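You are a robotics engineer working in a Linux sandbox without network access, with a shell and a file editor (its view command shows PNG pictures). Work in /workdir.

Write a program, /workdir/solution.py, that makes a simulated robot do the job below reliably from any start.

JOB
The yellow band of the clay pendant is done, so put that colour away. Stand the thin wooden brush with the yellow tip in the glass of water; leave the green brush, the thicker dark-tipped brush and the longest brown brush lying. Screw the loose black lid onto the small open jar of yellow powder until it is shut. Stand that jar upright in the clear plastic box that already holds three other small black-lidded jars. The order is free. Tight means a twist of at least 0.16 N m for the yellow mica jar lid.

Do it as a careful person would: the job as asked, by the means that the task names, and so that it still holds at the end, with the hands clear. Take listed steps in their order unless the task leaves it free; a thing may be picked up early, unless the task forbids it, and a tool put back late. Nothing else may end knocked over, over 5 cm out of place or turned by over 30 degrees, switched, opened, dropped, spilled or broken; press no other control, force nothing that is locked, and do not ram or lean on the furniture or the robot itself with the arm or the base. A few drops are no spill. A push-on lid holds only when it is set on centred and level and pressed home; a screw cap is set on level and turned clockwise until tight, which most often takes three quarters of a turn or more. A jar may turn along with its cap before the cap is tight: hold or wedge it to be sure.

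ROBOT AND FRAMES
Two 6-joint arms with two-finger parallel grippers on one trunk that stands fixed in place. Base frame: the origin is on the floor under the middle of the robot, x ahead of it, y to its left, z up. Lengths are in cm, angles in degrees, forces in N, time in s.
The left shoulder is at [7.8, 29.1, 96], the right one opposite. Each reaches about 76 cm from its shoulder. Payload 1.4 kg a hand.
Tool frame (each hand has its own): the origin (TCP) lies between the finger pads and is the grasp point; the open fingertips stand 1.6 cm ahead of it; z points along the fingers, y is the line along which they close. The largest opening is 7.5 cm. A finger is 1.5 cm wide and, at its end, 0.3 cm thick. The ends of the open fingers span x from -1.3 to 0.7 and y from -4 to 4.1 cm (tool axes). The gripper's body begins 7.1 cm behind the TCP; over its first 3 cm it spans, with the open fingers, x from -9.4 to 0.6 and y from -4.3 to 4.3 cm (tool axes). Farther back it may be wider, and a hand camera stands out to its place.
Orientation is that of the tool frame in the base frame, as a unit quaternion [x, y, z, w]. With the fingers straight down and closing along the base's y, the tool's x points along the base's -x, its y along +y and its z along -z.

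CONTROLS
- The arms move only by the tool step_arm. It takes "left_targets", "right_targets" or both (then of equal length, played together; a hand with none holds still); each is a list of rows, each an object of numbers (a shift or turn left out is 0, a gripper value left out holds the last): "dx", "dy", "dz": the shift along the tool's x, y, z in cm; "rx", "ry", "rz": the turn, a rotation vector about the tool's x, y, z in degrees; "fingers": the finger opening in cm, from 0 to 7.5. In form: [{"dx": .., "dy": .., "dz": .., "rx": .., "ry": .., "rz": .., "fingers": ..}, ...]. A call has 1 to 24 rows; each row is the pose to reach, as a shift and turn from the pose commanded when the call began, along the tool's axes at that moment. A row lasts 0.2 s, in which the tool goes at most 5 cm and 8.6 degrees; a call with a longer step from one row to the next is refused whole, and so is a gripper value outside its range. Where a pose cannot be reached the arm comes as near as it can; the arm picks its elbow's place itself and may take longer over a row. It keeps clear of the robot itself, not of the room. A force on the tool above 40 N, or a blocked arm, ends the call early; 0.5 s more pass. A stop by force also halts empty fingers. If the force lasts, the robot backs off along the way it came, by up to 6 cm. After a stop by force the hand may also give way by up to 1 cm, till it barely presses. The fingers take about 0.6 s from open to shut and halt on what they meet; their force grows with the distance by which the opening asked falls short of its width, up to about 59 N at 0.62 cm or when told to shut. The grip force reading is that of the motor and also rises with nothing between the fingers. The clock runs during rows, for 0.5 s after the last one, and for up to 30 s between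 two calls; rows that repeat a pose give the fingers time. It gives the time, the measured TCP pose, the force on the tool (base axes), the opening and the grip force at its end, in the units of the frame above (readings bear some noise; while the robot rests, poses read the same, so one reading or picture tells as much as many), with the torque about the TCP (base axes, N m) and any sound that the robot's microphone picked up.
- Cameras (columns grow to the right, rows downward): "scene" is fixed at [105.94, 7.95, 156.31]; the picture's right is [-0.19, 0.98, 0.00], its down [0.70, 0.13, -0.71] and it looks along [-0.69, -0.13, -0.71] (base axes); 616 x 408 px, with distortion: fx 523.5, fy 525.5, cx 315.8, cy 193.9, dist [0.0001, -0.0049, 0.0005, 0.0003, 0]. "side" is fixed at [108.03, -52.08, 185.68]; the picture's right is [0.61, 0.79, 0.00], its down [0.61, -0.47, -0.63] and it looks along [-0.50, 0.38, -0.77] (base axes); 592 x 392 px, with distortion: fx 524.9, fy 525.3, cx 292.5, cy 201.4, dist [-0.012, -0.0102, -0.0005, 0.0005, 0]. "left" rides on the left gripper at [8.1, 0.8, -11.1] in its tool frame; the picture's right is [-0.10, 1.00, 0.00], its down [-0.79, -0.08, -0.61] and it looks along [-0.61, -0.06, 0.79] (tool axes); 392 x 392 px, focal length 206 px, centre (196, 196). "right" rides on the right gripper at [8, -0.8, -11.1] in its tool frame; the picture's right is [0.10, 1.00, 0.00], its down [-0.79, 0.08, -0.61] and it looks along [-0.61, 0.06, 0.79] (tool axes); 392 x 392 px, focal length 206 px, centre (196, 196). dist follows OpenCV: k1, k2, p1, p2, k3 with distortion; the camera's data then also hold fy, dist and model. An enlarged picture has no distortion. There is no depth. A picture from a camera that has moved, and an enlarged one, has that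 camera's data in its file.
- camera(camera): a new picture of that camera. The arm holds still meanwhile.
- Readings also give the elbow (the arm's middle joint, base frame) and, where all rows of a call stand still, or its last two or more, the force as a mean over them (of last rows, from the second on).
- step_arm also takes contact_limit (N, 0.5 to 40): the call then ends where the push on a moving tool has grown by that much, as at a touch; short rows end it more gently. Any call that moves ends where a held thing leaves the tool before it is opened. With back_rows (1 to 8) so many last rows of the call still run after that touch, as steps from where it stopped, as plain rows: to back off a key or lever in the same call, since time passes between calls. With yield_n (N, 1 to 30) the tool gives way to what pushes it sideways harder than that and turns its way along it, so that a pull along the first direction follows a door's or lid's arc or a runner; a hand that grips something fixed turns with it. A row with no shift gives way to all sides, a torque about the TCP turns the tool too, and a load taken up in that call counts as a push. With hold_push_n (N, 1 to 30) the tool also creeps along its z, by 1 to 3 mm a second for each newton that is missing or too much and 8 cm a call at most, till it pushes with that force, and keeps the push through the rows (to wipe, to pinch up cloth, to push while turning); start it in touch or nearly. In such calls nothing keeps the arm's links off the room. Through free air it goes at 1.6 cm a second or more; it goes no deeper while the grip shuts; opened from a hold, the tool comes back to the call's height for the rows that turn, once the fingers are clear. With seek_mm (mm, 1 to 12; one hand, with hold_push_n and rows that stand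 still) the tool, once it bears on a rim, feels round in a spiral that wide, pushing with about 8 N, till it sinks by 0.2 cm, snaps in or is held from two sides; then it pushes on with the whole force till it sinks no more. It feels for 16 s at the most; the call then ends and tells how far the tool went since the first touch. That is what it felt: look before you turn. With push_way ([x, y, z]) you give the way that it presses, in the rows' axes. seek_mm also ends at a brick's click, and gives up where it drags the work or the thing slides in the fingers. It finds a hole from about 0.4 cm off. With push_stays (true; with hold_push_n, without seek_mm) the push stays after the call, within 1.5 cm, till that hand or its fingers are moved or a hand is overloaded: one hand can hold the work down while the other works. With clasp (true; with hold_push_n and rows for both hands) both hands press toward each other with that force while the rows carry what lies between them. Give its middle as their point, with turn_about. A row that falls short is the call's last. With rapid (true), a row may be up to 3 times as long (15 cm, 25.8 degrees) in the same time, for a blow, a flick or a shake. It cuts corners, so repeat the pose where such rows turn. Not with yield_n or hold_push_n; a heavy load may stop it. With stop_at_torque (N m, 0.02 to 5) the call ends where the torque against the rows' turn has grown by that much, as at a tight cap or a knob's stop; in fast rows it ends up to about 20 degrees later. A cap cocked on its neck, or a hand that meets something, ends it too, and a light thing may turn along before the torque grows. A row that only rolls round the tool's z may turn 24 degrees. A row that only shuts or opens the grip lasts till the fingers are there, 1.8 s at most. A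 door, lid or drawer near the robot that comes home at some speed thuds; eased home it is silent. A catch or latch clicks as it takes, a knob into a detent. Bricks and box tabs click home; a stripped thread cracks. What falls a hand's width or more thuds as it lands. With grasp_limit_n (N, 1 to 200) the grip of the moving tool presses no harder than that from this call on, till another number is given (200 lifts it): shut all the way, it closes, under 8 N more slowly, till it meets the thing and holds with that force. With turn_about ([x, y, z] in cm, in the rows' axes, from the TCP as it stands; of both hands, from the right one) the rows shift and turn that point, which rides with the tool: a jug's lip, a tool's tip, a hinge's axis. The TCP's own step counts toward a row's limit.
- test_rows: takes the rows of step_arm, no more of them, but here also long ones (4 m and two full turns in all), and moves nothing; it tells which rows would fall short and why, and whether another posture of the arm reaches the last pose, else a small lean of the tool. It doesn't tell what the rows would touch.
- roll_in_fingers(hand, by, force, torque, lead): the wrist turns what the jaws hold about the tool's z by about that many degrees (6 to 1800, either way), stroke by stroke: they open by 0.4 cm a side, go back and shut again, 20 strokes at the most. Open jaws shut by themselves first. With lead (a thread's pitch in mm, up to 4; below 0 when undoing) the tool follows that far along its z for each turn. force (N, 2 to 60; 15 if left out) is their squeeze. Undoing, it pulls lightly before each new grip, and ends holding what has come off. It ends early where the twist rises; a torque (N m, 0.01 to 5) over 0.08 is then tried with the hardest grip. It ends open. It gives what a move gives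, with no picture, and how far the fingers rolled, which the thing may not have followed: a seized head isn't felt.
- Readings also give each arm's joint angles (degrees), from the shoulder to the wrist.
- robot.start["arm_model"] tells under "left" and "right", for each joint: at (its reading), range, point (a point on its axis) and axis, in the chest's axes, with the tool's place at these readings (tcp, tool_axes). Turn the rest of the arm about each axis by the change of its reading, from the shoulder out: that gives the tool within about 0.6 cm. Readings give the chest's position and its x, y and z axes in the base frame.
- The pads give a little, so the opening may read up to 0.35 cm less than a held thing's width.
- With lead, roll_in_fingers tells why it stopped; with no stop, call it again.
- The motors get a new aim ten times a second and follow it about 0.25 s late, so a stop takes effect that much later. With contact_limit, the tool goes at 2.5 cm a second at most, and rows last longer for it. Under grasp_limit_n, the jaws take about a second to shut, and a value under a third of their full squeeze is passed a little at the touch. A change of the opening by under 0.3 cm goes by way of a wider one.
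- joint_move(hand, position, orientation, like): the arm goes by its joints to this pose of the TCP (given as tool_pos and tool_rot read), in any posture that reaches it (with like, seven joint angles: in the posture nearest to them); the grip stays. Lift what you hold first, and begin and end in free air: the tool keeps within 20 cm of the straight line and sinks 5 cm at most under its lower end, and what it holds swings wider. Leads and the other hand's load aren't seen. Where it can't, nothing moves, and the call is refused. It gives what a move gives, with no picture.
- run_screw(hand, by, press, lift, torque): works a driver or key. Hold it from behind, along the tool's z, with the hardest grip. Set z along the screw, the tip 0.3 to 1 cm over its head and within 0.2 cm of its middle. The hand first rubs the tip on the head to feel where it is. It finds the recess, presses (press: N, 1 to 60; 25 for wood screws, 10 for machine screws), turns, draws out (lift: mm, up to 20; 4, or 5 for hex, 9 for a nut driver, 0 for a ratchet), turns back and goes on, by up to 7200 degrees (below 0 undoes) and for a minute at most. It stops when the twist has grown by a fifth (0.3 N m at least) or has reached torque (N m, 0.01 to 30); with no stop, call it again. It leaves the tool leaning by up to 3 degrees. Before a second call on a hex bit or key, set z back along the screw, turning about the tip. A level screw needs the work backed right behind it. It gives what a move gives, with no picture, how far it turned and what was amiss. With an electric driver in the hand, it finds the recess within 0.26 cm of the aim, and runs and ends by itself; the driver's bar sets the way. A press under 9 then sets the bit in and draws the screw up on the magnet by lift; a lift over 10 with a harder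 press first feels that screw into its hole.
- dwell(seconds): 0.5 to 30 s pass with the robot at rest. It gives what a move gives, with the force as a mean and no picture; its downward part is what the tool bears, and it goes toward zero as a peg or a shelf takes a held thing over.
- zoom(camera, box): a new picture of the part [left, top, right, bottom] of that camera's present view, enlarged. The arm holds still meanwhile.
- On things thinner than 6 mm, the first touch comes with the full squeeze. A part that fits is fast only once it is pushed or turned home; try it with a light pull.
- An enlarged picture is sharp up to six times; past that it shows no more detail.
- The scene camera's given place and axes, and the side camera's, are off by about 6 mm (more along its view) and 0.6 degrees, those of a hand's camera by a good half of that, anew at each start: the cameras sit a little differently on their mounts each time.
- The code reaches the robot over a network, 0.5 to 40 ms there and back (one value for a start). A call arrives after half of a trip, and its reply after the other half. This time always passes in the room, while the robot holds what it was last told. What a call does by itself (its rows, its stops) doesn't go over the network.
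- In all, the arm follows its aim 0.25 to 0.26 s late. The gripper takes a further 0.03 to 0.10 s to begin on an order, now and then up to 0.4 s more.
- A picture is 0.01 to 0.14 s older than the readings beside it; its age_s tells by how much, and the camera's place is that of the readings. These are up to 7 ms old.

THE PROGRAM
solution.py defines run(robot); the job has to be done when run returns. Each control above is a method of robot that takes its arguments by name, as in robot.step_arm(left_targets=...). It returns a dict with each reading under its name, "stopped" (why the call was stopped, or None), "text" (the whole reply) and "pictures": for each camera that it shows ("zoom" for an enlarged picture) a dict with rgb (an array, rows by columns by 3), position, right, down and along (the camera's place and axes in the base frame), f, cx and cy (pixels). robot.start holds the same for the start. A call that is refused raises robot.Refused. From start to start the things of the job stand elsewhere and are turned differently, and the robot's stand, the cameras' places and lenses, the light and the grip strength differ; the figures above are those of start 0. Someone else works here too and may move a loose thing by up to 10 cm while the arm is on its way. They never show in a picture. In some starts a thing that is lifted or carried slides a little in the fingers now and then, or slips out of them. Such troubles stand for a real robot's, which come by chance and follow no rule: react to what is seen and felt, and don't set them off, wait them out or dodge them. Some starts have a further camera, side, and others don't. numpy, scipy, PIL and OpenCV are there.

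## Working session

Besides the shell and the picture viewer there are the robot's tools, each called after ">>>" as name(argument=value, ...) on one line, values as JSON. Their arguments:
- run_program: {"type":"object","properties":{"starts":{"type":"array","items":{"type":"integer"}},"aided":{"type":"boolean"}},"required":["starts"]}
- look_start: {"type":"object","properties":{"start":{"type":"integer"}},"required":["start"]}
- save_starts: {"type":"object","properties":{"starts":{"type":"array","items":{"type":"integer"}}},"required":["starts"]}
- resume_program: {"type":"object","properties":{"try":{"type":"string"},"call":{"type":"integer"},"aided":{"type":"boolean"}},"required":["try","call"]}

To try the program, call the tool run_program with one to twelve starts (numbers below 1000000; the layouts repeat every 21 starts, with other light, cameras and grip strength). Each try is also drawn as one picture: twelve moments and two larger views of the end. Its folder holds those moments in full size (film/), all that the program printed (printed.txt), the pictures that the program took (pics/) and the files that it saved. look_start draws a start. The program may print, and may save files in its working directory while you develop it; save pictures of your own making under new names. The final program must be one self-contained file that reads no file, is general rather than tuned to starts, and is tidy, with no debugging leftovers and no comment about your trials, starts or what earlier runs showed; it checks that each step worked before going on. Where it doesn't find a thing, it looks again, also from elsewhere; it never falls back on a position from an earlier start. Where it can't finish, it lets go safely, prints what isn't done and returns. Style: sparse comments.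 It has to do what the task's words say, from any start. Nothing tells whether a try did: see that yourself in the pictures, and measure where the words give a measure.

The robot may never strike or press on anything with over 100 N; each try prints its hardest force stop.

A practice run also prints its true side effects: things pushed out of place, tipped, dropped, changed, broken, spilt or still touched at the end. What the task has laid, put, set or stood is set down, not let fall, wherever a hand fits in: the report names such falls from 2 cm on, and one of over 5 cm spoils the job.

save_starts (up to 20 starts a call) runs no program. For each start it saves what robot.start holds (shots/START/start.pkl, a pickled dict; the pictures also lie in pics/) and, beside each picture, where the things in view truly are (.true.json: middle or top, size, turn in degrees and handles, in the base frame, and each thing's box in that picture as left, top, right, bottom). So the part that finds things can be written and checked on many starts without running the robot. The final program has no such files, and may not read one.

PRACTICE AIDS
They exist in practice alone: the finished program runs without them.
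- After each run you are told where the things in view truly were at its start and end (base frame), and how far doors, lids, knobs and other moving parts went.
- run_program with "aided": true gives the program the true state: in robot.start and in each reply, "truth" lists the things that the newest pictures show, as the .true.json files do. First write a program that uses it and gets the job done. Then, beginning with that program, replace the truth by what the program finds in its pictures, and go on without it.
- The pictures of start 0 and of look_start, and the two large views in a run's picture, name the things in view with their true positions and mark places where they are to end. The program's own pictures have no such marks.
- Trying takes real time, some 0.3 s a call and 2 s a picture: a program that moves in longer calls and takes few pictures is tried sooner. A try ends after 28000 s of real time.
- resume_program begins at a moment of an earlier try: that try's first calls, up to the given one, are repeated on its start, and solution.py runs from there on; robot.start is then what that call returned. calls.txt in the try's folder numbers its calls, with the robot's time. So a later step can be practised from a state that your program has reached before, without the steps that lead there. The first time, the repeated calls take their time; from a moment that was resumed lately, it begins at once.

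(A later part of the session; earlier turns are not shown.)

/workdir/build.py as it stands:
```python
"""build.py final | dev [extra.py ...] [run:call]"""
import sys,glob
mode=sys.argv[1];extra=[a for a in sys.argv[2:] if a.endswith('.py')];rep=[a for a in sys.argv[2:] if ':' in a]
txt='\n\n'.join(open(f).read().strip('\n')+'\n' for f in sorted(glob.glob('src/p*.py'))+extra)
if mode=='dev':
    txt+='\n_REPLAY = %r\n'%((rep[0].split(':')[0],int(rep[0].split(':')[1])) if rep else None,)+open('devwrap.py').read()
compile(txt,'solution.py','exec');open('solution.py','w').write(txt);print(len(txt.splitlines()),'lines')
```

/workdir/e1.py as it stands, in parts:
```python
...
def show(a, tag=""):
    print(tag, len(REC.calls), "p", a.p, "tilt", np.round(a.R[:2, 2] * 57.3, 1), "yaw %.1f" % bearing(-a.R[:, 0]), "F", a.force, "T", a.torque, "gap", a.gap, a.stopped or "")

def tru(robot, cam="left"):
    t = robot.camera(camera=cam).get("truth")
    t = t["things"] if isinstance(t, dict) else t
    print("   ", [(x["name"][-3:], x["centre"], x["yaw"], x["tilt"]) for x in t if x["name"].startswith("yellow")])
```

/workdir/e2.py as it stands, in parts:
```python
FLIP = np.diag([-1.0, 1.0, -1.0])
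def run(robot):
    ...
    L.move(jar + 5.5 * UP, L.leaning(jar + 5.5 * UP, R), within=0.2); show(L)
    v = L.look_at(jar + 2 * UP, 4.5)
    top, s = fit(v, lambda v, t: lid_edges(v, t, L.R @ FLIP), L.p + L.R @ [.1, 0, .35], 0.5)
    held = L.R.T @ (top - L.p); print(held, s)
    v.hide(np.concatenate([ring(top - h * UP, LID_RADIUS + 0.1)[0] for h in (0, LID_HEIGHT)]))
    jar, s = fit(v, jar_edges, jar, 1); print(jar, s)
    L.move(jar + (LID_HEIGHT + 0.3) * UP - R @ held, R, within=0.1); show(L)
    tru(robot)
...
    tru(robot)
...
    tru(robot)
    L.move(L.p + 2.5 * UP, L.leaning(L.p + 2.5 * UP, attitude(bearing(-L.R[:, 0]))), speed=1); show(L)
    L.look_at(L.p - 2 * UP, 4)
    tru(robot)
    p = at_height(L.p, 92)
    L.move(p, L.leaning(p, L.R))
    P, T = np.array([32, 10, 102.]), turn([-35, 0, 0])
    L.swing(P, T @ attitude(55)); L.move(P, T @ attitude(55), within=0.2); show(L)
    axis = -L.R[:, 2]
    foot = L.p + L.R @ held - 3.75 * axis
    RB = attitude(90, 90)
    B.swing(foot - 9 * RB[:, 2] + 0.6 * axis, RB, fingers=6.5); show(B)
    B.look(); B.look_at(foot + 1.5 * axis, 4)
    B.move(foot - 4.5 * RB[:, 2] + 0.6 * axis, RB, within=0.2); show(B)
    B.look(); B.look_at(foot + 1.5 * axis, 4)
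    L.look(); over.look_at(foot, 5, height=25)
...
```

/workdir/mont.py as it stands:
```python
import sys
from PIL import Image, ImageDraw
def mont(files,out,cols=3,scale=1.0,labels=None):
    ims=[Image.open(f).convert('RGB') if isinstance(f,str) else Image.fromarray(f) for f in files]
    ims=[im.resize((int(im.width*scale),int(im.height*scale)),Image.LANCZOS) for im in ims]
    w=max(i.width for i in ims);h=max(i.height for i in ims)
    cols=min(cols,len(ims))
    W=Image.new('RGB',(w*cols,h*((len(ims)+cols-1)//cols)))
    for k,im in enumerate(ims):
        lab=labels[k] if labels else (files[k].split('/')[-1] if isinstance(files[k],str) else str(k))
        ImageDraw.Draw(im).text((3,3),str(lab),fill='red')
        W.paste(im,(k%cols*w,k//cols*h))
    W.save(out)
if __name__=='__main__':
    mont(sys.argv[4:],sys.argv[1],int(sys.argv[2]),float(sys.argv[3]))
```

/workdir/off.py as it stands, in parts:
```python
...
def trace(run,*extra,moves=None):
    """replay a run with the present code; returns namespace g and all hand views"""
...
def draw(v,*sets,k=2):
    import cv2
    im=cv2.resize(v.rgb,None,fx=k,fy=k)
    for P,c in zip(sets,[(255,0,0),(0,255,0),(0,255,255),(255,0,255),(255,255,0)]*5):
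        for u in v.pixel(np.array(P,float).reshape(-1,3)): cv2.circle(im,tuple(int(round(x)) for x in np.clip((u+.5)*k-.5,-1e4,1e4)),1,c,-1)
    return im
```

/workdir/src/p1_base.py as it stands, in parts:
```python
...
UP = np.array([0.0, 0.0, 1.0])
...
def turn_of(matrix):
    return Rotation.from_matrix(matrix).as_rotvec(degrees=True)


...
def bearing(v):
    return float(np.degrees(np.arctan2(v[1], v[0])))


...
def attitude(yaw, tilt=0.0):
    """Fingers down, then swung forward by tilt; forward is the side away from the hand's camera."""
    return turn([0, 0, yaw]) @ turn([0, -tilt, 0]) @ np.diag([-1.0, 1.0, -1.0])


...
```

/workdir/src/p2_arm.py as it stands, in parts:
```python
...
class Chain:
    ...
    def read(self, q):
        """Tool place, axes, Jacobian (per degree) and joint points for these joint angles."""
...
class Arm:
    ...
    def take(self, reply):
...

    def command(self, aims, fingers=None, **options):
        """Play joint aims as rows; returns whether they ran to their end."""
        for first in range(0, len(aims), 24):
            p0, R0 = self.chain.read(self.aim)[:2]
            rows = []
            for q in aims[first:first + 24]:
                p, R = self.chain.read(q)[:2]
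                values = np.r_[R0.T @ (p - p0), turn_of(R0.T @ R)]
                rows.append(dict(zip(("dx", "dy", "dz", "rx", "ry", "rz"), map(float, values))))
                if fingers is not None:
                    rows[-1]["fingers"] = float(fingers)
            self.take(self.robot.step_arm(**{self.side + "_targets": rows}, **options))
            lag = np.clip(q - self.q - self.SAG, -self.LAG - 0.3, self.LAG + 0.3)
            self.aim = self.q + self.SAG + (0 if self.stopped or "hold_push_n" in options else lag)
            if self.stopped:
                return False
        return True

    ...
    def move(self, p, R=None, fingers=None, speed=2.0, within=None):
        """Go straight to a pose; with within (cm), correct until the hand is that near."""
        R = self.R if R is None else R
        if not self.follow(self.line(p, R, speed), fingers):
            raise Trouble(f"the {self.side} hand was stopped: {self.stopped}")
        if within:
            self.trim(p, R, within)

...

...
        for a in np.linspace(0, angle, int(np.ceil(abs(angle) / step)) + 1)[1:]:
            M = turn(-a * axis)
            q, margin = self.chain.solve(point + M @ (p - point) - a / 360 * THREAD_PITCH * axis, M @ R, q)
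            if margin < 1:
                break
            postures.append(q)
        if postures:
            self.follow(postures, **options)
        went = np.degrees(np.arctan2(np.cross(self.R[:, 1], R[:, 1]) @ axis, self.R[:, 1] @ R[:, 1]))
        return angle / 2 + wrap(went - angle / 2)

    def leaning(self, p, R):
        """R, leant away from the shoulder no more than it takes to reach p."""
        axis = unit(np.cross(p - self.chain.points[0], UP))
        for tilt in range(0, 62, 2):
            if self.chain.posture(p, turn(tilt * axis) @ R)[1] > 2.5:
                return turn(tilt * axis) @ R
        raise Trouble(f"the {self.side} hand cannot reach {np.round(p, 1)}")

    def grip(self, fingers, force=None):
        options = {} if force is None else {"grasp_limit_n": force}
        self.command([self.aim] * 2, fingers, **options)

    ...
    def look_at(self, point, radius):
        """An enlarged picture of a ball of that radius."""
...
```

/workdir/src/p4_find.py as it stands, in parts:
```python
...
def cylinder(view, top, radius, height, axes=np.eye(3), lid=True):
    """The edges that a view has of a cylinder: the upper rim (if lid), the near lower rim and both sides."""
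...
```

>>> resume_program(try="015_start0", call=63, aided=true)

```text
start 0: the program ran to its end; ended at 248 s after 75 calls; force stops 0; side effects: jar yellow/cap is still touched; picture: runs/016_start0/film.png
truly, at the start (base frame, cm): round paint brush middle [36.2, 16.5, 80.4], turned 92.0 degrees; water cup top [39.5, 3.1, 80.7], turned -90.0 degrees; yellow mica jar middle [46.1, 15.5, 81.8], turned 161.0 degrees; clear pigment box top [63.9, -15.6, 80.1], turned -116.0 degrees; short paint brush middle [39.2, 14.5, 80.4], turned -79.0 degrees; brush water glass middle [39.5, 3.2, 83.9], turned -90.0 degrees; order form middle [37.1, -23.2, 80.0], its own corners [[30.6, -9.0, 80.1], [29.6, -36.9, 80.0], [43.6, -37.4, 80.0], [44.6, -9.5, 80.0]], 100% lying open; thin paint brush middle [42.4, 16.7, 80.4], turned -69.0 degrees; yellow mica jar lid middle [43.0, 9.0, 80.8], turned -90.0 degrees; long paint brush middle [44.9, -0.8, 80.5], turned -7.0 degrees; clay scrap middle [49.0, -24.4, 84.6], turned 168.0 degrees; clear plastic bag middle [48.8, -24.3, 84.5]; packing slip middle [47.4, -19.8, 80.0], its own corners [[42.7, -8.7, 80.0], [38.9, -28.3, 80.0], [52.1, -30.9, 80.0], [55.9, -11.3, 80.0]], 100% lying open; clay scrap middle [48.8, -24.6, 83.9], turned -124.0 degrees; paper scrap middle [43.7, 26.5, 80.3], its own corners [[37.3, 29.0, 80.7], [43.1, 19.7, 81.3], [50.2, 23.9, 80.8], [44.3, 33.4, 80.4]], 100% lying open; clay scrap middle [49.2, -24.3, 83.2], turned -170.0 degrees
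truly, at the end (base frame, cm): round paint brush middle [36.3, 16.4, 80.4], turned 92.0 degrees; water cup top [39.6, 3.1, 80.6], turned -90.0 degrees; yellow mica jar middle [45.6, 18.3, 87.7], turned 164.0 degrees; clear pigment box top [63.9, -15.6, 80.1], turned -116.0 degrees; yellow mica jar lid middle [45.5, 18.3, 89.2], turned -31.0 degrees; thin paint brush middle [42.5, 16.6, 80.4], turned -69.0 degrees; silicone mat middle [48.6, 17.2, 80.1], turned -90.0 degrees; needle tool middle [51.9, 18.7, 80.5], turned -31.0 degrees; short paint brush middle [39.3, 14.5, 80.4], turned -79.0 degrees; paper scrap middle [43.7, 26.6, 80.3], its own corners [[37.3, 29.4, 80.7], [42.7, 19.8, 81.2], [50.0, 23.7, 80.7], [44.5, 33.5, 80.4]], 100% lying open; bead pot lid middle [52.3, 11.5, 81.2], turned 67.0 degrees; oval clay pendant middle [44.9, 27.3, 80.3], turned -62.0 degrees; bead pot middle [52.3, 11.5, 80.7], turned 67.0 degrees; pink mica jar lid middle [55.6, 28.0, 83.0], turned 28.0 degrees; pink mica jar middle [55.6, 28.0, 81.8], turned 28.0 degrees; black ink pad lid middle [59.6, 21.5, 81.2], turned -100.0 degrees
.5  0.4 -0.5] T [-0.04  0.01 -0.02] gap 5.0 
 57 p [43.36  8.62 81.69] tilt [ 0.4 -0.2] yaw 35.0 F [-0.65  0.62 -0.08] T [-0.02  0.04  0.  ] gap 3.48 
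 59 p [46.15 15.34 88.92] tilt [ 0.3 -0.2] yaw 95.0 F [ 3.9 -1.3  0. ] T [-0.03  0.   -0.04] gap 3.48 
[ 0.11 -0.02  0.11] 0.6804377457191204
[46.08 15.58 83.06] 0.5226956881009616
 62 p [46.01 15.64 84.88] tilt [ 0.2 -0. ] yaw 95.1 F [-3.6 -0.2 -1.4] T [-0.01 -0.01  0.04] gap 3.48 
    [('jar', [46.1, 15.5, 81.8], 161.0, 0), ('lid', [46.0, 15.6, 84.3], -31.0, 1)]
####
    [('jar', [46.1, 15.5, 81.8], 161.0, 0), ('lid', [46.0, 15.6, 84.3], -31.0, 1)]
[-0.14 -0.07 -1.02] [-0.2 -0.6] [ 1.07 -0.52  4.46] 73.9 stopped in row 6 (left hand): it sank and bears again, or is held from two sides; the commanded pose is now the measured one
    [('jar', [45.9, 15.6, 81.8], 161.0, 1), ('lid', [45.9, 15.6, 83.3], -31.0, 1)]
  up4: [ 0.3  -0.13  1.97] [-1.  -0.4]
[ 0.11 -0.02  0.12] [45.97 16.12 83.24]
    [('jar', [46.2, 16.2, 83.1], 161.0, 2), ('lid', [46.2, 16.2, 84.6], -31.0, 2)]
[-0.09  0.04 -1.23] [ 4.4 -2.9] [ 0.04 -0.09  6.83] 107.8 None
    [('jar', [46.4, 16.2, 81.9], 162.0, 6), ('lid', [46.3, 16.3, 83.4], -30.0, 6)]
  up4: [-1.08  0.68  0.01] [ 0.4 -0.3]
[ 0.1  -0.02  0.14] [45.79 16.67 83.2 ]
    [('jar', [45.5, 16.6, 83.1], 161.0, 1), ('lid', [45.5, 16.7, 84.5], -31.0, 1)]
[ 0.1   0.04 -1.22] [ 2.4 -2.3] [-0.45  0.38  6.76] 143.5 None
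    [('jar', [45.8, 16.6, 81.9], 161.0, 4), ('lid', [45.7, 16.6, 83.3], -32.0, 4)]
  up4: [-0.22  0.58  0.12] [-0.  -0.1]
[ 0.07 -0.03  0.2 ] [45.71 17.31 83.16]
    [('jar', [45.8, 17.5, 83.1], 162.0, 1), ('lid', [45.7, 17.5, 84.6], -31.0, 1)]
[-0.06  0.06 -1.3 ] [ 2.8 -2.4] [-0.35  0.52  6.86] 181.6 None
    [('jar', [45.9, 17.5, 81.9], 162.0, 4), ('lid', [45.8, 17.6, 83.3], -32.0, 4)]
  up4: [-0.48  0.67  0.01] [ 0.2 -0.1]
[ 0.09 -0.03  0.16] [45.58 17.86 83.43]
    [('jar', [45.5, 17.6, 83.2], 162.0, 0), ('lid', [45.5, 17.6, 84.7], -31.0, 0)]
[-0.19  0.14 -1.42] [ 2.  -2.6] [-0.2   0.17  6.8 ] 209.4 None
    [('jar', [45.5, 17.6, 81.9], 162.0, 3), ('lid', [45.4, 17.7, 83.3], -32.0, 4)]
  up4: [-0.71  0.76 -0.14] [-0.8 -0.2]
[ 0.1  -0.05  0.16] [45.52 18.15 84.3 ]
    [('jar', [45.7, 18.3, 84.1], 163.0, 1), ('lid', [45.7, 18.3, 85.6], -31.0, 1)]
[-0.25  0.11 -2.35] [ 2.7 -2.3] [-0.16  0.29  6.65] 239.3 None
    [('jar', [45.7, 18.3, 81.9], 163.0, 4), ('lid', [45.6, 18.4, 83.3], -32.0, 4)]
  up4: [-0.81  0.79 -1.15] [-0.2 -0. ]
[ 0.1  -0.04  0.16] [45.26 18.54 85.  ]
calls 138
```

```bash
cd /workdir && sed -n '/####/,$p' runs/016_start0/printed.txt | head -18 | cut -c1-330
```

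```text
####
    [('jar', [46.1, 15.5, 81.8], 161.0, 0), ('lid', [46.0, 15.6, 84.3], -31.0, 1)]
[-0.14 -0.07 -1.02] [-0.2 -0.6] [ 1.07 -0.52  4.46] 73.9 stopped in row 6 (left hand): it sank and bears again, or is held from two sides; the commanded pose is now the measured one
    [('jar', [45.9, 15.6, 81.8], 161.0, 1), ('lid', [45.9, 15.6, 83.3], -31.0, 1)]
  up4: [ 0.3  -0.13  1.97] [-1.  -0.4]
[ 0.11 -0.02  0.12] [45.97 16.12 83.24]
    [('jar', [46.2, 16.2, 83.1], 161.0, 2), ('lid', [46.2, 16.2, 84.6], -31.0, 2)]
[-0.09  0.04 -1.23] [ 4.4 -2.9] [ 0.04 -0.09  6.83] 107.8 None
    [('jar', [46.4, 16.2, 81.9], 162.0, 6), ('lid', [46.3, 16.3, 83.4], -30.0, 6)]
  up4: [-1.08  0.68  0.01] [ 0.4 -0.3]
[ 0.1  -0.02  0.14] [45.79 16.67 83.2 ]
    [('jar', [45.5, 16.6, 83.1], 161.0, 1), ('lid', [45.5, 16.7, 84.5], -31.0, 1)]
[ 0.1   0.04 -1.22] [ 2.4 -2.3] [-0.45  0.38  6.76] 143.5 None
    [('jar', [45.8, 16.6, 81.9], 161.0, 4), ('lid', [45.7, 16.6, 83.3], -32.0, 4)]
  up4: [-0.22  0.58  0.12] [-0.  -0.1]
[ 0.07 -0.03  0.2 ] [45.71 17.31 83.16]
    [('jar', [45.8, 17.5, 83.1], 162.0, 1), ('lid', [45.7, 17.5, 84.6], -31.0, 1)]
[-0.06  0.06 -1.3 ] [ 2.8 -2.4] [-0.35  0.52  6.86] 181.6 None
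```

```bash
cd /workdir
python3 - <<'EOF'
s=open('src/p2_arm.py').read()
s=s.replace('''    def screw(self, point, axis, angle, step=8.0, **options):
        """Turn the hand clockwise about a point, as seen against axis; returns the angle that it went."""
        p, R, postures, q = self.p, self.R, [], self.q
''','''    def screw(self, p, R, point, angle, step=8.0, **options):
        """Turn the hand clockwise from the pose p, R about its z through point; returns the angle that it went."""
        axis, postures, q = -R[:, 2], [], self.q
''')
open('src/p2_arm.py','w').write(s)
s=open('e2.py').read()
old=s[s.index('    L.command([L.aim] * 12, hold_push_n=5)'):s.index('    L.move(L.p + 1.5 * UP')]
new='''    L.command([L.aim] * 6, hold_push_n=5, seek_mm=4); show(L)
    tru(robot)
    print(L.screw(L.p - 0.3 * UP, R, L.p + L.R @ held, 190)); show(L)
    tru(robot)
'''
s=s.replace(old,new).replace("L.move(L.p + 1.5 * UP, attitude(bearing(-L.R[:, 0])), speed=0.5)","L.move(L.p + 2.5 * UP, L.leaning(L.p + 2.5 * UP, attitude(bearing(-L.R[:, 0]))), speed=1)").replace("T @ attitude(55))","T @ attitude(55)); L.move(P, T @ attitude(55), within=0.2)")
open('e2.py','w').write(s)
EOF
python3 build.py dev e1.py e2.py 015_start0:63
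```

```text
808 lines
```

>>> resume_program(try="015_start0", call=63, aided=true)

```text
start 0: the program ran to its end; ended at 84 s after 3 calls; force stops 0; side effects: jar yellow/cap is still touched; picture: runs/017_start0/film.png
truly, at the start (base frame, cm): round paint brush middle [36.2, 16.5, 80.4], turned 92.0 degrees; water cup top [39.5, 3.1, 80.7], turned -90.0 degrees; yellow mica jar middle [46.1, 15.5, 81.8], turned 161.0 degrees; clear pigment box top [63.9, -15.6, 80.1], turned -116.0 degrees; short paint brush middle [39.2, 14.5, 80.4], turned -79.0 degrees; brush water glass middle [39.5, 3.2, 83.9], turned -90.0 degrees; order form middle [37.1, -23.2, 80.0], its own corners [[30.6, -9.0, 80.1], [29.6, -36.9, 80.0], [43.6, -37.4, 80.0], [44.6, -9.5, 80.0]], 100% lying open; thin paint brush middle [42.4, 16.7, 80.4], turned -69.0 degrees; yellow mica jar lid middle [43.0, 9.0, 80.8], turned -90.0 degrees; long paint brush middle [44.9, -0.8, 80.5], turned -7.0 degrees; clay scrap middle [49.0, -24.4, 84.6], turned 168.0 degrees; clear plastic bag middle [48.8, -24.3, 84.5]; packing slip middle [47.4, -19.8, 80.0], its own corners [[42.7, -8.7, 80.0], [38.9, -28.3, 80.0], [52.1, -30.9, 80.0], [55.9, -11.3, 80.0]], 100% lying open; clay scrap middle [48.8, -24.6, 83.9], turned -124.0 degrees; paper scrap middle [43.7, 26.5, 80.3], its own corners [[37.3, 29.0, 80.7], [43.1, 19.7, 81.3], [50.2, 23.9, 80.8], [44.3, 33.4, 80.4]], 100% lying open; clay scrap middle [49.2, -24.3, 83.2], turned -170.0 degrees
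truly, at the end (base frame, cm): round paint brush middle [36.2, 16.5, 80.4], turned 92.0 degrees; water cup top [39.5, 3.1, 80.6], turned -90.0 degrees; yellow mica jar middle [45.6, 15.1, 81.9], turned 154.0 degrees; clear pigment box top [63.9, -15.6, 80.1], turned -116.0 degrees; yellow mica jar lid middle [45.5, 15.2, 83.4], turned -30.0 degrees; thin paint brush middle [42.4, 16.7, 80.4], turned -69.0 degrees; silicone mat middle [48.5, 17.3, 80.1], turned -90.0 degrees; short paint brush middle [39.2, 14.5, 80.4], turned -79.0 degrees; needle tool middle [51.9, 18.8, 80.5], turned -32.0 degrees; bead pot lid middle [52.2, 11.6, 81.2], turned 67.0 degrees; bead pot middle [52.2, 11.6, 80.7], turned 67.0 degrees; paper scrap middle [43.7, 26.5, 80.3], its own corners [[37.3, 29.0, 80.7], [43.1, 19.7, 81.3], [50.2, 23.9, 80.8], [44.3, 33.4, 80.4]], 100% lying open; oval clay pendant middle [45.0, 27.3, 80.3], turned -60.0 degrees; glitter pot lid middle [47.9, 2.8, 80.9], turned -70.0 degrees; glitter pot middle [47.9, 2.8, 80.6], turned -70.0 degrees; brush water glass middle [39.5, 3.1, 83.9], turned -90.0 degrees
left True [ 0.2   0.04 -0.18]
right True [-0.48 -0.35 -0.15]
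216 [227  34  60  93 132 149 129 128 106  65 103 124] [79.92 79.94 79.97 80.02] [array([-0.18, -0.03, -0.02, -7.96, -0.24,  3.5 ]), array([-0.14,  0.02, -0.  , -0.43, -0.35, -0.66])]
[43.16  8.66 81.29] 0.49294479688008624
 56 p [43.24  8.69 81.58] tilt [ 0.1 -0.1] yaw 35.0 F [-0.5  0.4 -0.5] T [-0.04  0.01 -0.02] gap 5.0 
 57 p [43.36  8.62 81.69] tilt [ 0.4 -0.2] yaw 35.0 F [-0.65  0.62 -0.08] T [-0.02  0.04  0.  ] gap 3.48 
 59 p [46.15 15.34 88.92] tilt [ 0.3 -0.2] yaw 95.0 F [ 3.9 -1.3  0. ] T [-0.03  0.   -0.04] gap 3.48 
[ 0.11 -0.02  0.11] 0.6804377457191204
[46.08 15.58 83.06] 0.5226956881009616
 62 p [46.01 15.64 84.88] tilt [ 0.2 -0. ] yaw 95.1 F [-3.6 -0.2 -1.4] T [-0.01 -0.01  0.04] gap 3.48 
    [('jar', [46.1, 15.5, 81.8], 161.0, 0), ('lid', [46.0, 15.6, 84.3], -31.0, 1)]
 64 p [45.45 15.15 83.94] tilt [ 2.  -1.9] yaw 95.3 F [0.13 0.07 6.6 ] T [-0.02 -0.01  0.01] gap 3.46 stopped in row 6 (left hand): it sank and bears again, or is held from two sides; the commanded pose is now the measured one
    [('jar', [45.6, 15.1, 81.9], 154.0, 4), ('lid', [45.5, 15.2, 83.4], -30.0, 4)]
.p - 0.3 * UP, R, L.p + L.R @ held, 190)); show(L)
          ~~~~~~~^^^^^^^^^^^^^^^^^^^^^^^^^^^^^^^^^^^^^^^^^^
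  File "solution.py", line 269, in screw
    self.follow(postures, **options)
    ~~~~~~~~~~~^^^^^^^^^^^^^^^^^^^^^
  File "solution.py", line 211, in follow
    return self.command(aims, fingers, **options)
           ~~~~~~~~~~~~^^^^^^^^^^^^^^^^^^^^^^^^^^
  File "solution.py", line 194, in command
    self.take(self.robot.step_arm(**{self.side + "_targets": rows}, **options))
              ~~~~~~~~~~~~~~~~~~~^^^^^^^^^^^^^^^^^^^^^^^^^^^^^^^^^^^^^^^^^^^^^
  File "solution.py", line 793, in call
    raise self.Refused(*reply)
Refused: row 1 steps farther than a row can; nothing moved

calls 66
```

```bash
cd /workdir && python3 - <<'EOF'
s=open('src/p2_arm.py').read()
old=s[s.index('        for first in range(0, len(aims), 24):'):s.index('            p0, R0 = self.chain.read(self.aim)[:2]')]
new='''        aims = [q for a, b in zip([self.aim] + aims, aims) for q in np.linspace(a, b, self._rows_between(a, b) + 1)[1:]]
        for first in range(0, len(aims), 24):
'''
s=s.replace(old,new)
s=s.replace('''    def command(self''','''    def _rows_between(self, a, b):
        (p0, R0), (p1, R1) = self.chain.read(a)[:2], self.chain.read(b)[:2]
        return int(max(np.linalg.norm(p1 - p0) / 4.2, np.linalg.norm(turn_of(R0.T @ R1)) / 8.0)) + 1

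    def command(self''')
s=s.replace("point, angle, step=8.0","point, angle, step=7.0")
open('src/p2_arm.py','w').write(s)
EOF
python3 build.py dev e1.py e2.py 017_start0:65
```

```text
813 lines
```

>>> resume_program(try="017_start0", call=65, aided=true)

```text
start 0: the program ran to its end; ended at 119 s after 23 calls; force stops 0; side effects: jar yellow/cap is still touched; picture: runs/018_start0/film.png
truly, at the start (base frame, cm): round paint brush middle [36.2, 16.5, 80.4], turned 92.0 degrees; water cup top [39.5, 3.1, 80.7], turned -90.0 degrees; yellow mica jar middle [46.1, 15.5, 81.8], turned 161.0 degrees; clear pigment box top [63.9, -15.6, 80.1], turned -116.0 degrees; short paint brush middle [39.2, 14.5, 80.4], turned -79.0 degrees; brush water glass middle [39.5, 3.2, 83.9], turned -90.0 degrees; order form middle [37.1, -23.2, 80.0], its own corners [[30.6, -9.0, 80.1], [29.6, -36.9, 80.0], [43.6, -37.4, 80.0], [44.6, -9.5, 80.0]], 100% lying open; thin paint brush middle [42.4, 16.7, 80.4], turned -69.0 degrees; yellow mica jar lid middle [43.0, 9.0, 80.8], turned -90.0 degrees; long paint brush middle [44.9, -0.8, 80.5], turned -7.0 degrees; clay scrap middle [49.0, -24.4, 84.6], turned 168.0 degrees; clear plastic bag middle [48.8, -24.3, 84.5]; packing slip middle [47.4, -19.8, 80.0], its own corners [[42.7, -8.7, 80.0], [38.9, -28.3, 80.0], [52.1, -30.9, 80.0], [55.9, -11.3, 80.0]], 100% lying open; clay scrap middle [48.8, -24.6, 83.9], turned -124.0 degrees; paper scrap middle [43.7, 26.5, 80.3], its own corners [[37.3, 29.0, 80.7], [43.1, 19.7, 81.3], [50.2, 23.9, 80.8], [44.3, 33.4, 80.4]], 100% lying open; clay scrap middle [49.2, -24.3, 83.2], turned -170.0 degrees
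truly, at the end (base frame, cm): round paint brush middle [36.2, 16.5, 80.4], turned 92.0 degrees; water cup top [39.5, 3.1, 80.6], turned -90.0 degrees; yellow mica jar middle [32.0, 8.6, 100.2], turned 131.0 degrees; clear pigment box top [63.9, -15.6, 80.1], turned -116.0 degrees; yellow mica jar lid middle [32.0, 9.5, 101.4], turned -68.0 degrees; brush water glass middle [39.5, 3.1, 83.9], turned -90.0 degrees; short paint brush middle [39.2, 14.5, 80.4], turned -79.0 degrees; long paint brush middle [44.9, -0.9, 80.5], turned -7.0 degrees; glitter pot lid middle [47.9, 2.8, 80.9], turned -70.0 degrees; thin paint brush middle [42.2, 16.6, 80.4], turned -70.0 degrees; glitter pot middle [47.9, 2.8, 80.6], turned -70.0 degrees; green mica jar lid middle [55.0, 2.0, 83.0], turned 35.0 degrees; silicone mat middle [48.5, 17.3, 80.1], turned -90.0 degrees; bead pot lid middle [52.2, 11.6, 81.2], turned 67.0 degrees; bead pot middle [52.2, 11.6, 80.7], turned 67.0 degrees; green mica jar middle [55.0, 2.0, 81.8], turned 35.0 degrees
left True [ 0.2   0.04 -0.18]
right True [-0.48 -0.35 -0.15]
216 [227  34  60  93 132 149 129 128 106  65 103 124] [79.92 79.94 79.97 80.02] [array([-0.18, -0.03, -0.02, -7.96, -0.24,  3.5 ]), array([-0.14,  0.02, -0.  , -0.43, -0.35, -0.66])]
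[43.16  8.66 81.29] 0.49294479688008624
 56 p [43.24  8.69 81.58] tilt [ 0.1 -0.1] yaw 35.0 F [-0.5  0.4 -0.5] T [-0.04  0.01 -0.02] gap 5.0 
 57 p [43.36  8.62 81.69] tilt [ 0.4 -0.2] yaw 35.0 F [-0.65  0.62 -0.08] T [-0.02  0.04  0.  ] gap 3.48 
 59 p [46.15 15.34 88.92] tilt [ 0.3 -0.2] yaw 95.0 F [ 3.9 -1.3  0. ] T [-0.03  0.   -0.04] gap 3.48 
[ 0.11 -0.02  0.11] 0.6804377457191204
[46.08 15.58 83.06] 0.5226956881009616
 62 p [46.01 15.64 84.88] tilt [ 0.2 -0. ] yaw 95.1 F [-3.6 -0.2 -1.4] T [-0.01 -0.01  0.04] gap 3.48 
    [('jar', [46.1, 15.5, 81.8], 161.0, 0), ('lid', [46.0, 15.6, 84.3], -31.0, 1)]
 64 p [45.45 15.15 83.94] tilt [ 2.  -1.9] yaw 95.3 F [0.13 0.07 6.6 ] T [-0.02 -0.01  0.01] gap 3.46 stopped in row 6 (left hand): it sank and bears again, or is held from two sides; the commanded pose is now the measured one
    [('jar', [45.6, 15.1, 81.9], 154.0, 4), ('lid', [45.5, 15.2, 83.4], -30.0, 4)]
189.85942275072568
 67 p [45.67 14.64 83.94] tilt [ 0.8 -0.3] yaw -94.9 F [-1.6 -0.8  0.7] T [-0.07  0.02  0.11] gap 3.46 
    [('jar', [45.6, 15.0, 81.8], -24.0, 1), ('lid', [45.6, 15.0, 83.3], 140.0, 1)]
 69 p [45.69 14.61 86.15] tilt [-0.1 -0.1] yaw -94.7 F [ 1.7 -0.6 -3.3] T [-0.02  0.01  0.  ] gap 3.46 
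    [('jar', [45.5, 15.0, 84.0], -24.0, 0), ('lid', [45.5, 15.0, 85.4], 140.0, 0)]
 75 p [ 32.02   9.9  101.96] tilt [ -0.1 -32.8] yaw 49.2 F [-0.3  0.2  0.7] T [ 0.01 -0.04 -0.08] gap 3.46 
 76 p [32.06 -0.94 99.26] tilt [-0.2 57.3] yaw -6.1 F [2.1 0.2 0.8] T [0.   0.07 0.01] gap 6.51 
 81 p [31.85  3.51 99.25] tilt [-0.7 57.3] yaw -73.8 F [-0.6  0.4 -0.3] T [-0.02  0.02  0.01] gap 6.51 
    [('jar', [32.0, 8.6, 100.2], 131.0, 35), ('lid', [32.0, 9.5, 101.4], -68.0, 35)]
calls 88
```

```bash
cd /workdir && cat > tmp/a.py <<'EOF'
import sys;sys.path.insert(0,'.')
from off import *
from mont import mont
import glob,cv2
g,got=trace('018_start0','own');globals().update(g)
V=got[-6:];p,R=V[-1].tool;top=p+R@[.11,-.02,.11];A=R@FLIP
ims=[draw(v,cylinder(v,top,1.77,1.45,A)[0],cylinder(v,top-2.0*A[:,2],1.73,1.9,A)[0],k=1.25) for v in V[1:]]
ims.append(cv2.imread(sorted(glob.glob('runs/018_start0/pics/*_scene.png'))[-1])[:,120:,::-1].copy())
mont(ims,'tmp/m.png',3,1)
EOF
python3 tmp/a.py >/dev/null
```

```text
(no output)
```

View /workdir/tmp/m.png

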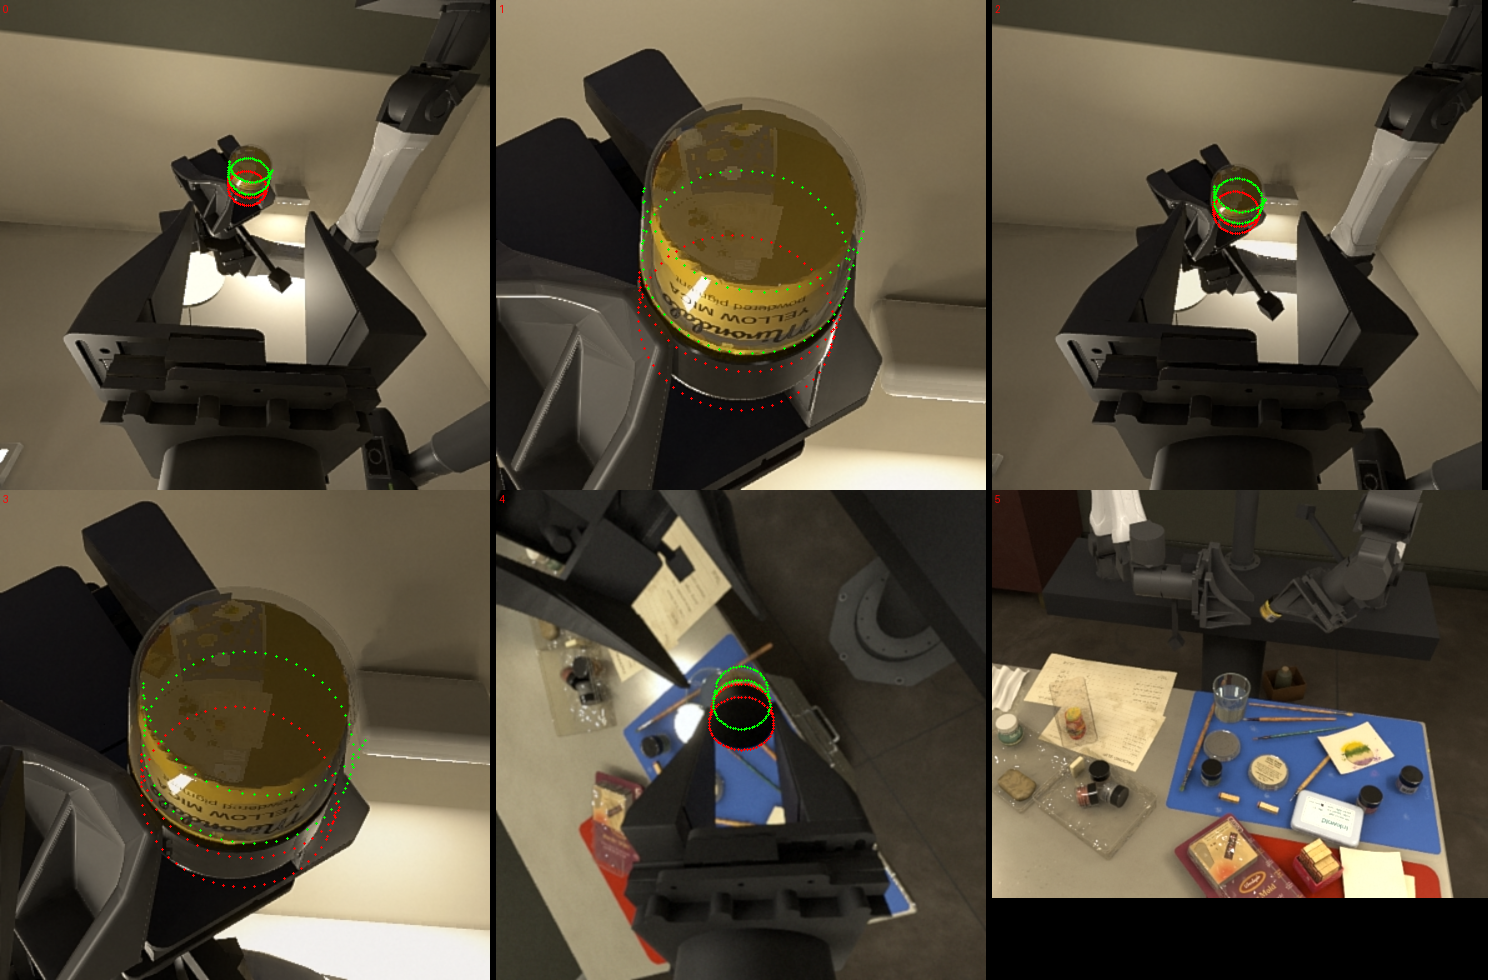

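```bash
cd /workdir
cat >> e2.py <<'EOF'
    print("####")
    def rel():
        t = robot.camera(camera="right")["truth"]; t = t["things"] if isinstance(t, dict) else t
        d = {x["name"][-3:]: x for x in t if x["name"].startswith("yellow")}
        return d["jar"]["yaw"], d["lid"]["yaw"], round(float(np.linalg.norm(np.subtract(d["jar"]["centre"], d["lid"]["centre"]))), 2)
    R0 = T @ attitude(55)
    for stroke in range(2):
        foot = L.p + L.R @ held - 3.85 * axis
        B.move(foot + 0.6 * axis, RB, within=0.12, speed=1)
        B.grip(0, 200); show(B); B.look_at(foot + 1.5 * axis, 4)
        print(L.screw(L.p, R0, L.p + L.R @ held, 170, stop_at_torque=0.12)); show(L); print(rel())
        if L.stopped:
            break
        B.grip(6)
        B.move(foot - 3 * RB[:, 2] + 0.6 * axis, RB)
        L.screw(L.p, L.R, L.p + L.R @ held, -170); L.move(P, R0, within=0.15)
    for k in range(12):
        r = robot.step_arm(left_targets=[{"rz": 2.0}, {"rz": 4.0}, {"rz": 4.0}, {"rz": 4.0}]); L.take(r); B.take(r)
        print(round(float(turn_of(R0.T @ L.R)[2])), "%.2f %.2f" % (L.torque @ axis, B.torque @ axis), rel(), r.get("sound"), r["stopped"])
        if abs(L.torque @ axis) > 0.75:
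            break
    B.look_at(foot + 1.5 * axis, 4)
    L.grip(5); print(rel()); robot.dwell(seconds=5); print(rel())
EOF
python3 build.py dev e1.py e2.py 018_start0:88
```

```text
836 lines
```

>>> resume_program(try="018_start0", call=88, aided=true)

```text
start 0: the program ran to its end; ended at 167 s after 39 calls; force stops 0; side effects: jar yellow is still touched; picture: runs/019_start0/film.png
truly, at the start (base frame, cm): round paint brush middle [36.2, 16.5, 80.4], turned 92.0 degrees; water cup top [39.5, 3.1, 80.7], turned -90.0 degrees; yellow mica jar middle [46.1, 15.5, 81.8], turned 161.0 degrees; clear pigment box top [63.9, -15.6, 80.1], turned -116.0 degrees; short paint brush middle [39.2, 14.5, 80.4], turned -79.0 degrees; brush water glass middle [39.5, 3.2, 83.9], turned -90.0 degrees; order form middle [37.1, -23.2, 80.0], its own corners [[30.6, -9.0, 80.1], [29.6, -36.9, 80.0], [43.6, -37.4, 80.0], [44.6, -9.5, 80.0]], 100% lying open; thin paint brush middle [42.4, 16.7, 80.4], turned -69.0 degrees; yellow mica jar lid middle [43.0, 9.0, 80.8], turned -90.0 degrees; long paint brush middle [44.9, -0.8, 80.5], turned -7.0 degrees; clay scrap middle [49.0, -24.4, 84.6], turned 168.0 degrees; clear plastic bag middle [48.8, -24.3, 84.5]; packing slip middle [47.4, -19.8, 80.0], its own corners [[42.7, -8.7, 80.0], [38.9, -28.3, 80.0], [52.1, -30.9, 80.0], [55.9, -11.3, 80.0]], 100% lying open; clay scrap middle [48.8, -24.6, 83.9], turned -124.0 degrees; paper scrap middle [43.7, 26.5, 80.3], its own corners [[37.3, 29.0, 80.7], [43.1, 19.7, 81.3], [50.2, 23.9, 80.8], [44.3, 33.4, 80.4]], 100% lying open; clay scrap middle [49.2, -24.3, 83.2], turned -170.0 degrees
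truly, at the end (base frame, cm): round paint brush middle [36.2, 16.5, 80.4], turned 92.0 degrees; water cup top [39.5, 3.1, 80.6], turned -90.0 degrees; yellow mica jar middle [32.2, 8.7, 100.6], turned 130.0 degrees; clear pigment box top [63.9, -15.6, 80.1], turned -116.0 degrees; yellow mica jar lid middle [32.2, 9.4, 101.6], turned 101.0 degrees; brush water glass middle [39.5, 3.1, 83.9], turned -90.0 degrees; short paint brush middle [39.2, 14.5, 80.4], turned -79.0 degrees; thin paint brush middle [42.2, 16.6, 80.4], turned -70.0 degrees; glitter pot lid middle [47.9, 2.8, 80.9], turned -70.0 degrees; long paint brush middle [44.9, -0.9, 80.5], turned -7.0 degrees; glitter pot middle [47.9, 2.8, 80.6], turned -70.0 degrees; silicone mat middle [48.5, 17.3, 80.1], turned -90.0 degrees; bead pot lid middle [52.2, 11.6, 81.2], turned 67.0 degrees; bead pot middle [52.2, 11.6, 80.7], turned 67.0 degrees; green mica jar lid middle [55.0, 2.0, 83.0], turned 35.0 degrees; needle tool middle [51.9, 18.8, 80.5], turned -32.0 degrees
.0 F [-0.65  0.62 -0.08] T [-0.02  0.04  0.  ] gap 3.48 
 59 p [46.15 15.34 88.92] tilt [ 0.3 -0.2] yaw 95.0 F [ 3.9 -1.3  0. ] T [-0.03  0.   -0.04] gap 3.48 
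[ 0.11 -0.02  0.11] 0.6804377457191204
[46.08 15.58 83.06] 0.5226956881009616
 62 p [46.01 15.64 84.88] tilt [ 0.2 -0. ] yaw 95.1 F [-3.6 -0.2 -1.4] T [-0.01 -0.01  0.04] gap 3.48 
    [('jar', [46.1, 15.5, 81.8], 161.0, 0), ('lid', [46.0, 15.6, 84.3], -31.0, 1)]
 64 p [45.45 15.15 83.94] tilt [ 2.  -1.9] yaw 95.3 F [0.13 0.07 6.6 ] T [-0.02 -0.01  0.01] gap 3.46 stopped in row 6 (left hand): it sank and bears again, or is held from two sides; the commanded pose is now the measured one
    [('jar', [45.6, 15.1, 81.9], 154.0, 4), ('lid', [45.5, 15.2, 83.4], -30.0, 4)]
189.85942275072568
 67 p [45.67 14.64 83.94] tilt [ 0.8 -0.3] yaw -94.9 F [-1.6 -0.8  0.7] T [-0.07  0.02  0.11] gap 3.46 
    [('jar', [45.6, 15.0, 81.8], -24.0, 1), ('lid', [45.6, 15.0, 83.3], 140.0, 1)]
 69 p [45.69 14.61 86.15] tilt [-0.1 -0.1] yaw -94.7 F [ 1.7 -0.6 -3.3] T [-0.02  0.01  0.  ] gap 3.46 
    [('jar', [45.5, 15.0, 84.0], -24.0, 0), ('lid', [45.5, 15.0, 85.4], 140.0, 0)]
 75 p [ 32.02   9.9  101.96] tilt [ -0.1 -32.8] yaw 49.2 F [-0.3  0.2  0.7] T [ 0.01 -0.04 -0.08] gap 3.46 
 76 p [32.06 -0.94 99.26] tilt [-0.2 57.3] yaw -6.1 F [2.1 0.2 0.8] T [0.   0.07 0.01] gap 6.51 
 81 p [31.85  3.51 99.25] tilt [-0.7 57.3] yaw -73.8 F [-0.6  0.4 -0.3] T [-0.02  0.02  0.01] gap 6.51 
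    [('jar', [32.0, 8.6, 100.2], 131.0, 35), ('lid', [32.0, 9.5, 101.4], -68.0, 35)]
####
 95 p [32.05  7.92 99.36] tilt [-0.1 57.3] yaw -101.0 F [-1.86 -0.98  0.3 ] T [ 0.03 -0.1  -0.09] gap 3.4 
146.19246684968618
 97 p [ 31.93   9.65 102.05] tilt [  0.3 -33. ] yaw -91.5 F [-0.9  0.2  0.2] T [ 0.01 -0.01 -0.1 ] gap 3.46 stopped in row 23 (left hand): the torque grew by the amount asked; the commanded pose is now the measured one
(130.0, 148.0, 1.28)
148 0.21 -0.13 (130.0, 147.0, 1.28) None None
152 0.22 -0.21 (130.0, 143.0, 1.28) None None
156 0.30 -0.31 (129.0, 139.0, 1.36) None None
161 0.16 -0.21 (129.0, 134.0, 1.36) None None
164 0.25 -0.22 (129.0, 131.0, 1.36) None None
169 0.13 -0.21 (129.0, 126.0, 1.36) None None
173 0.19 -0.16 (129.0, 122.0, 1.36) None None
176 0.22 -0.24 (129.0, 117.0, 1.28) None None
-180 0.41 -0.34 (129.0, 113.0, 1.36) None None
-177 0.35 -0.36 (129.0, 109.0, 1.22) None None
-173 0.51 -0.48 (129.0, 105.0, 1.22) None None
-169 0.48 -0.47 (128.0, 100.0, 1.28) None None
(130.0, 101.0, 1.22)
(130.0, 101.0, 1.22)
calls 127
```

```bash
cd /workdir && Z=($(ls runs/019_start0/pics/*zoom.png)); R=($(ls runs/019_start0/pics/*right.png)); python3 - "${Z[0]}" "${Z[-1]}" "${R[0]}" "${R[-1]}" <<'EOF'
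import sys,cv2,numpy as np
from mont import mont
ims=[cv2.imread(f)[:,:,::-1] for f in sys.argv[1:]]
ims=[np.uint8(255*(i/255.)**.6) for i in ims]
ims[2:]=[cv2.resize(i[110:270,110:270],(392,392),interpolation=cv2.INTER_CUBIC) for i in ims[2:]]
mont(ims,'tmp/m.png',4,1.2)
EOF
```

```text
(no output)
```

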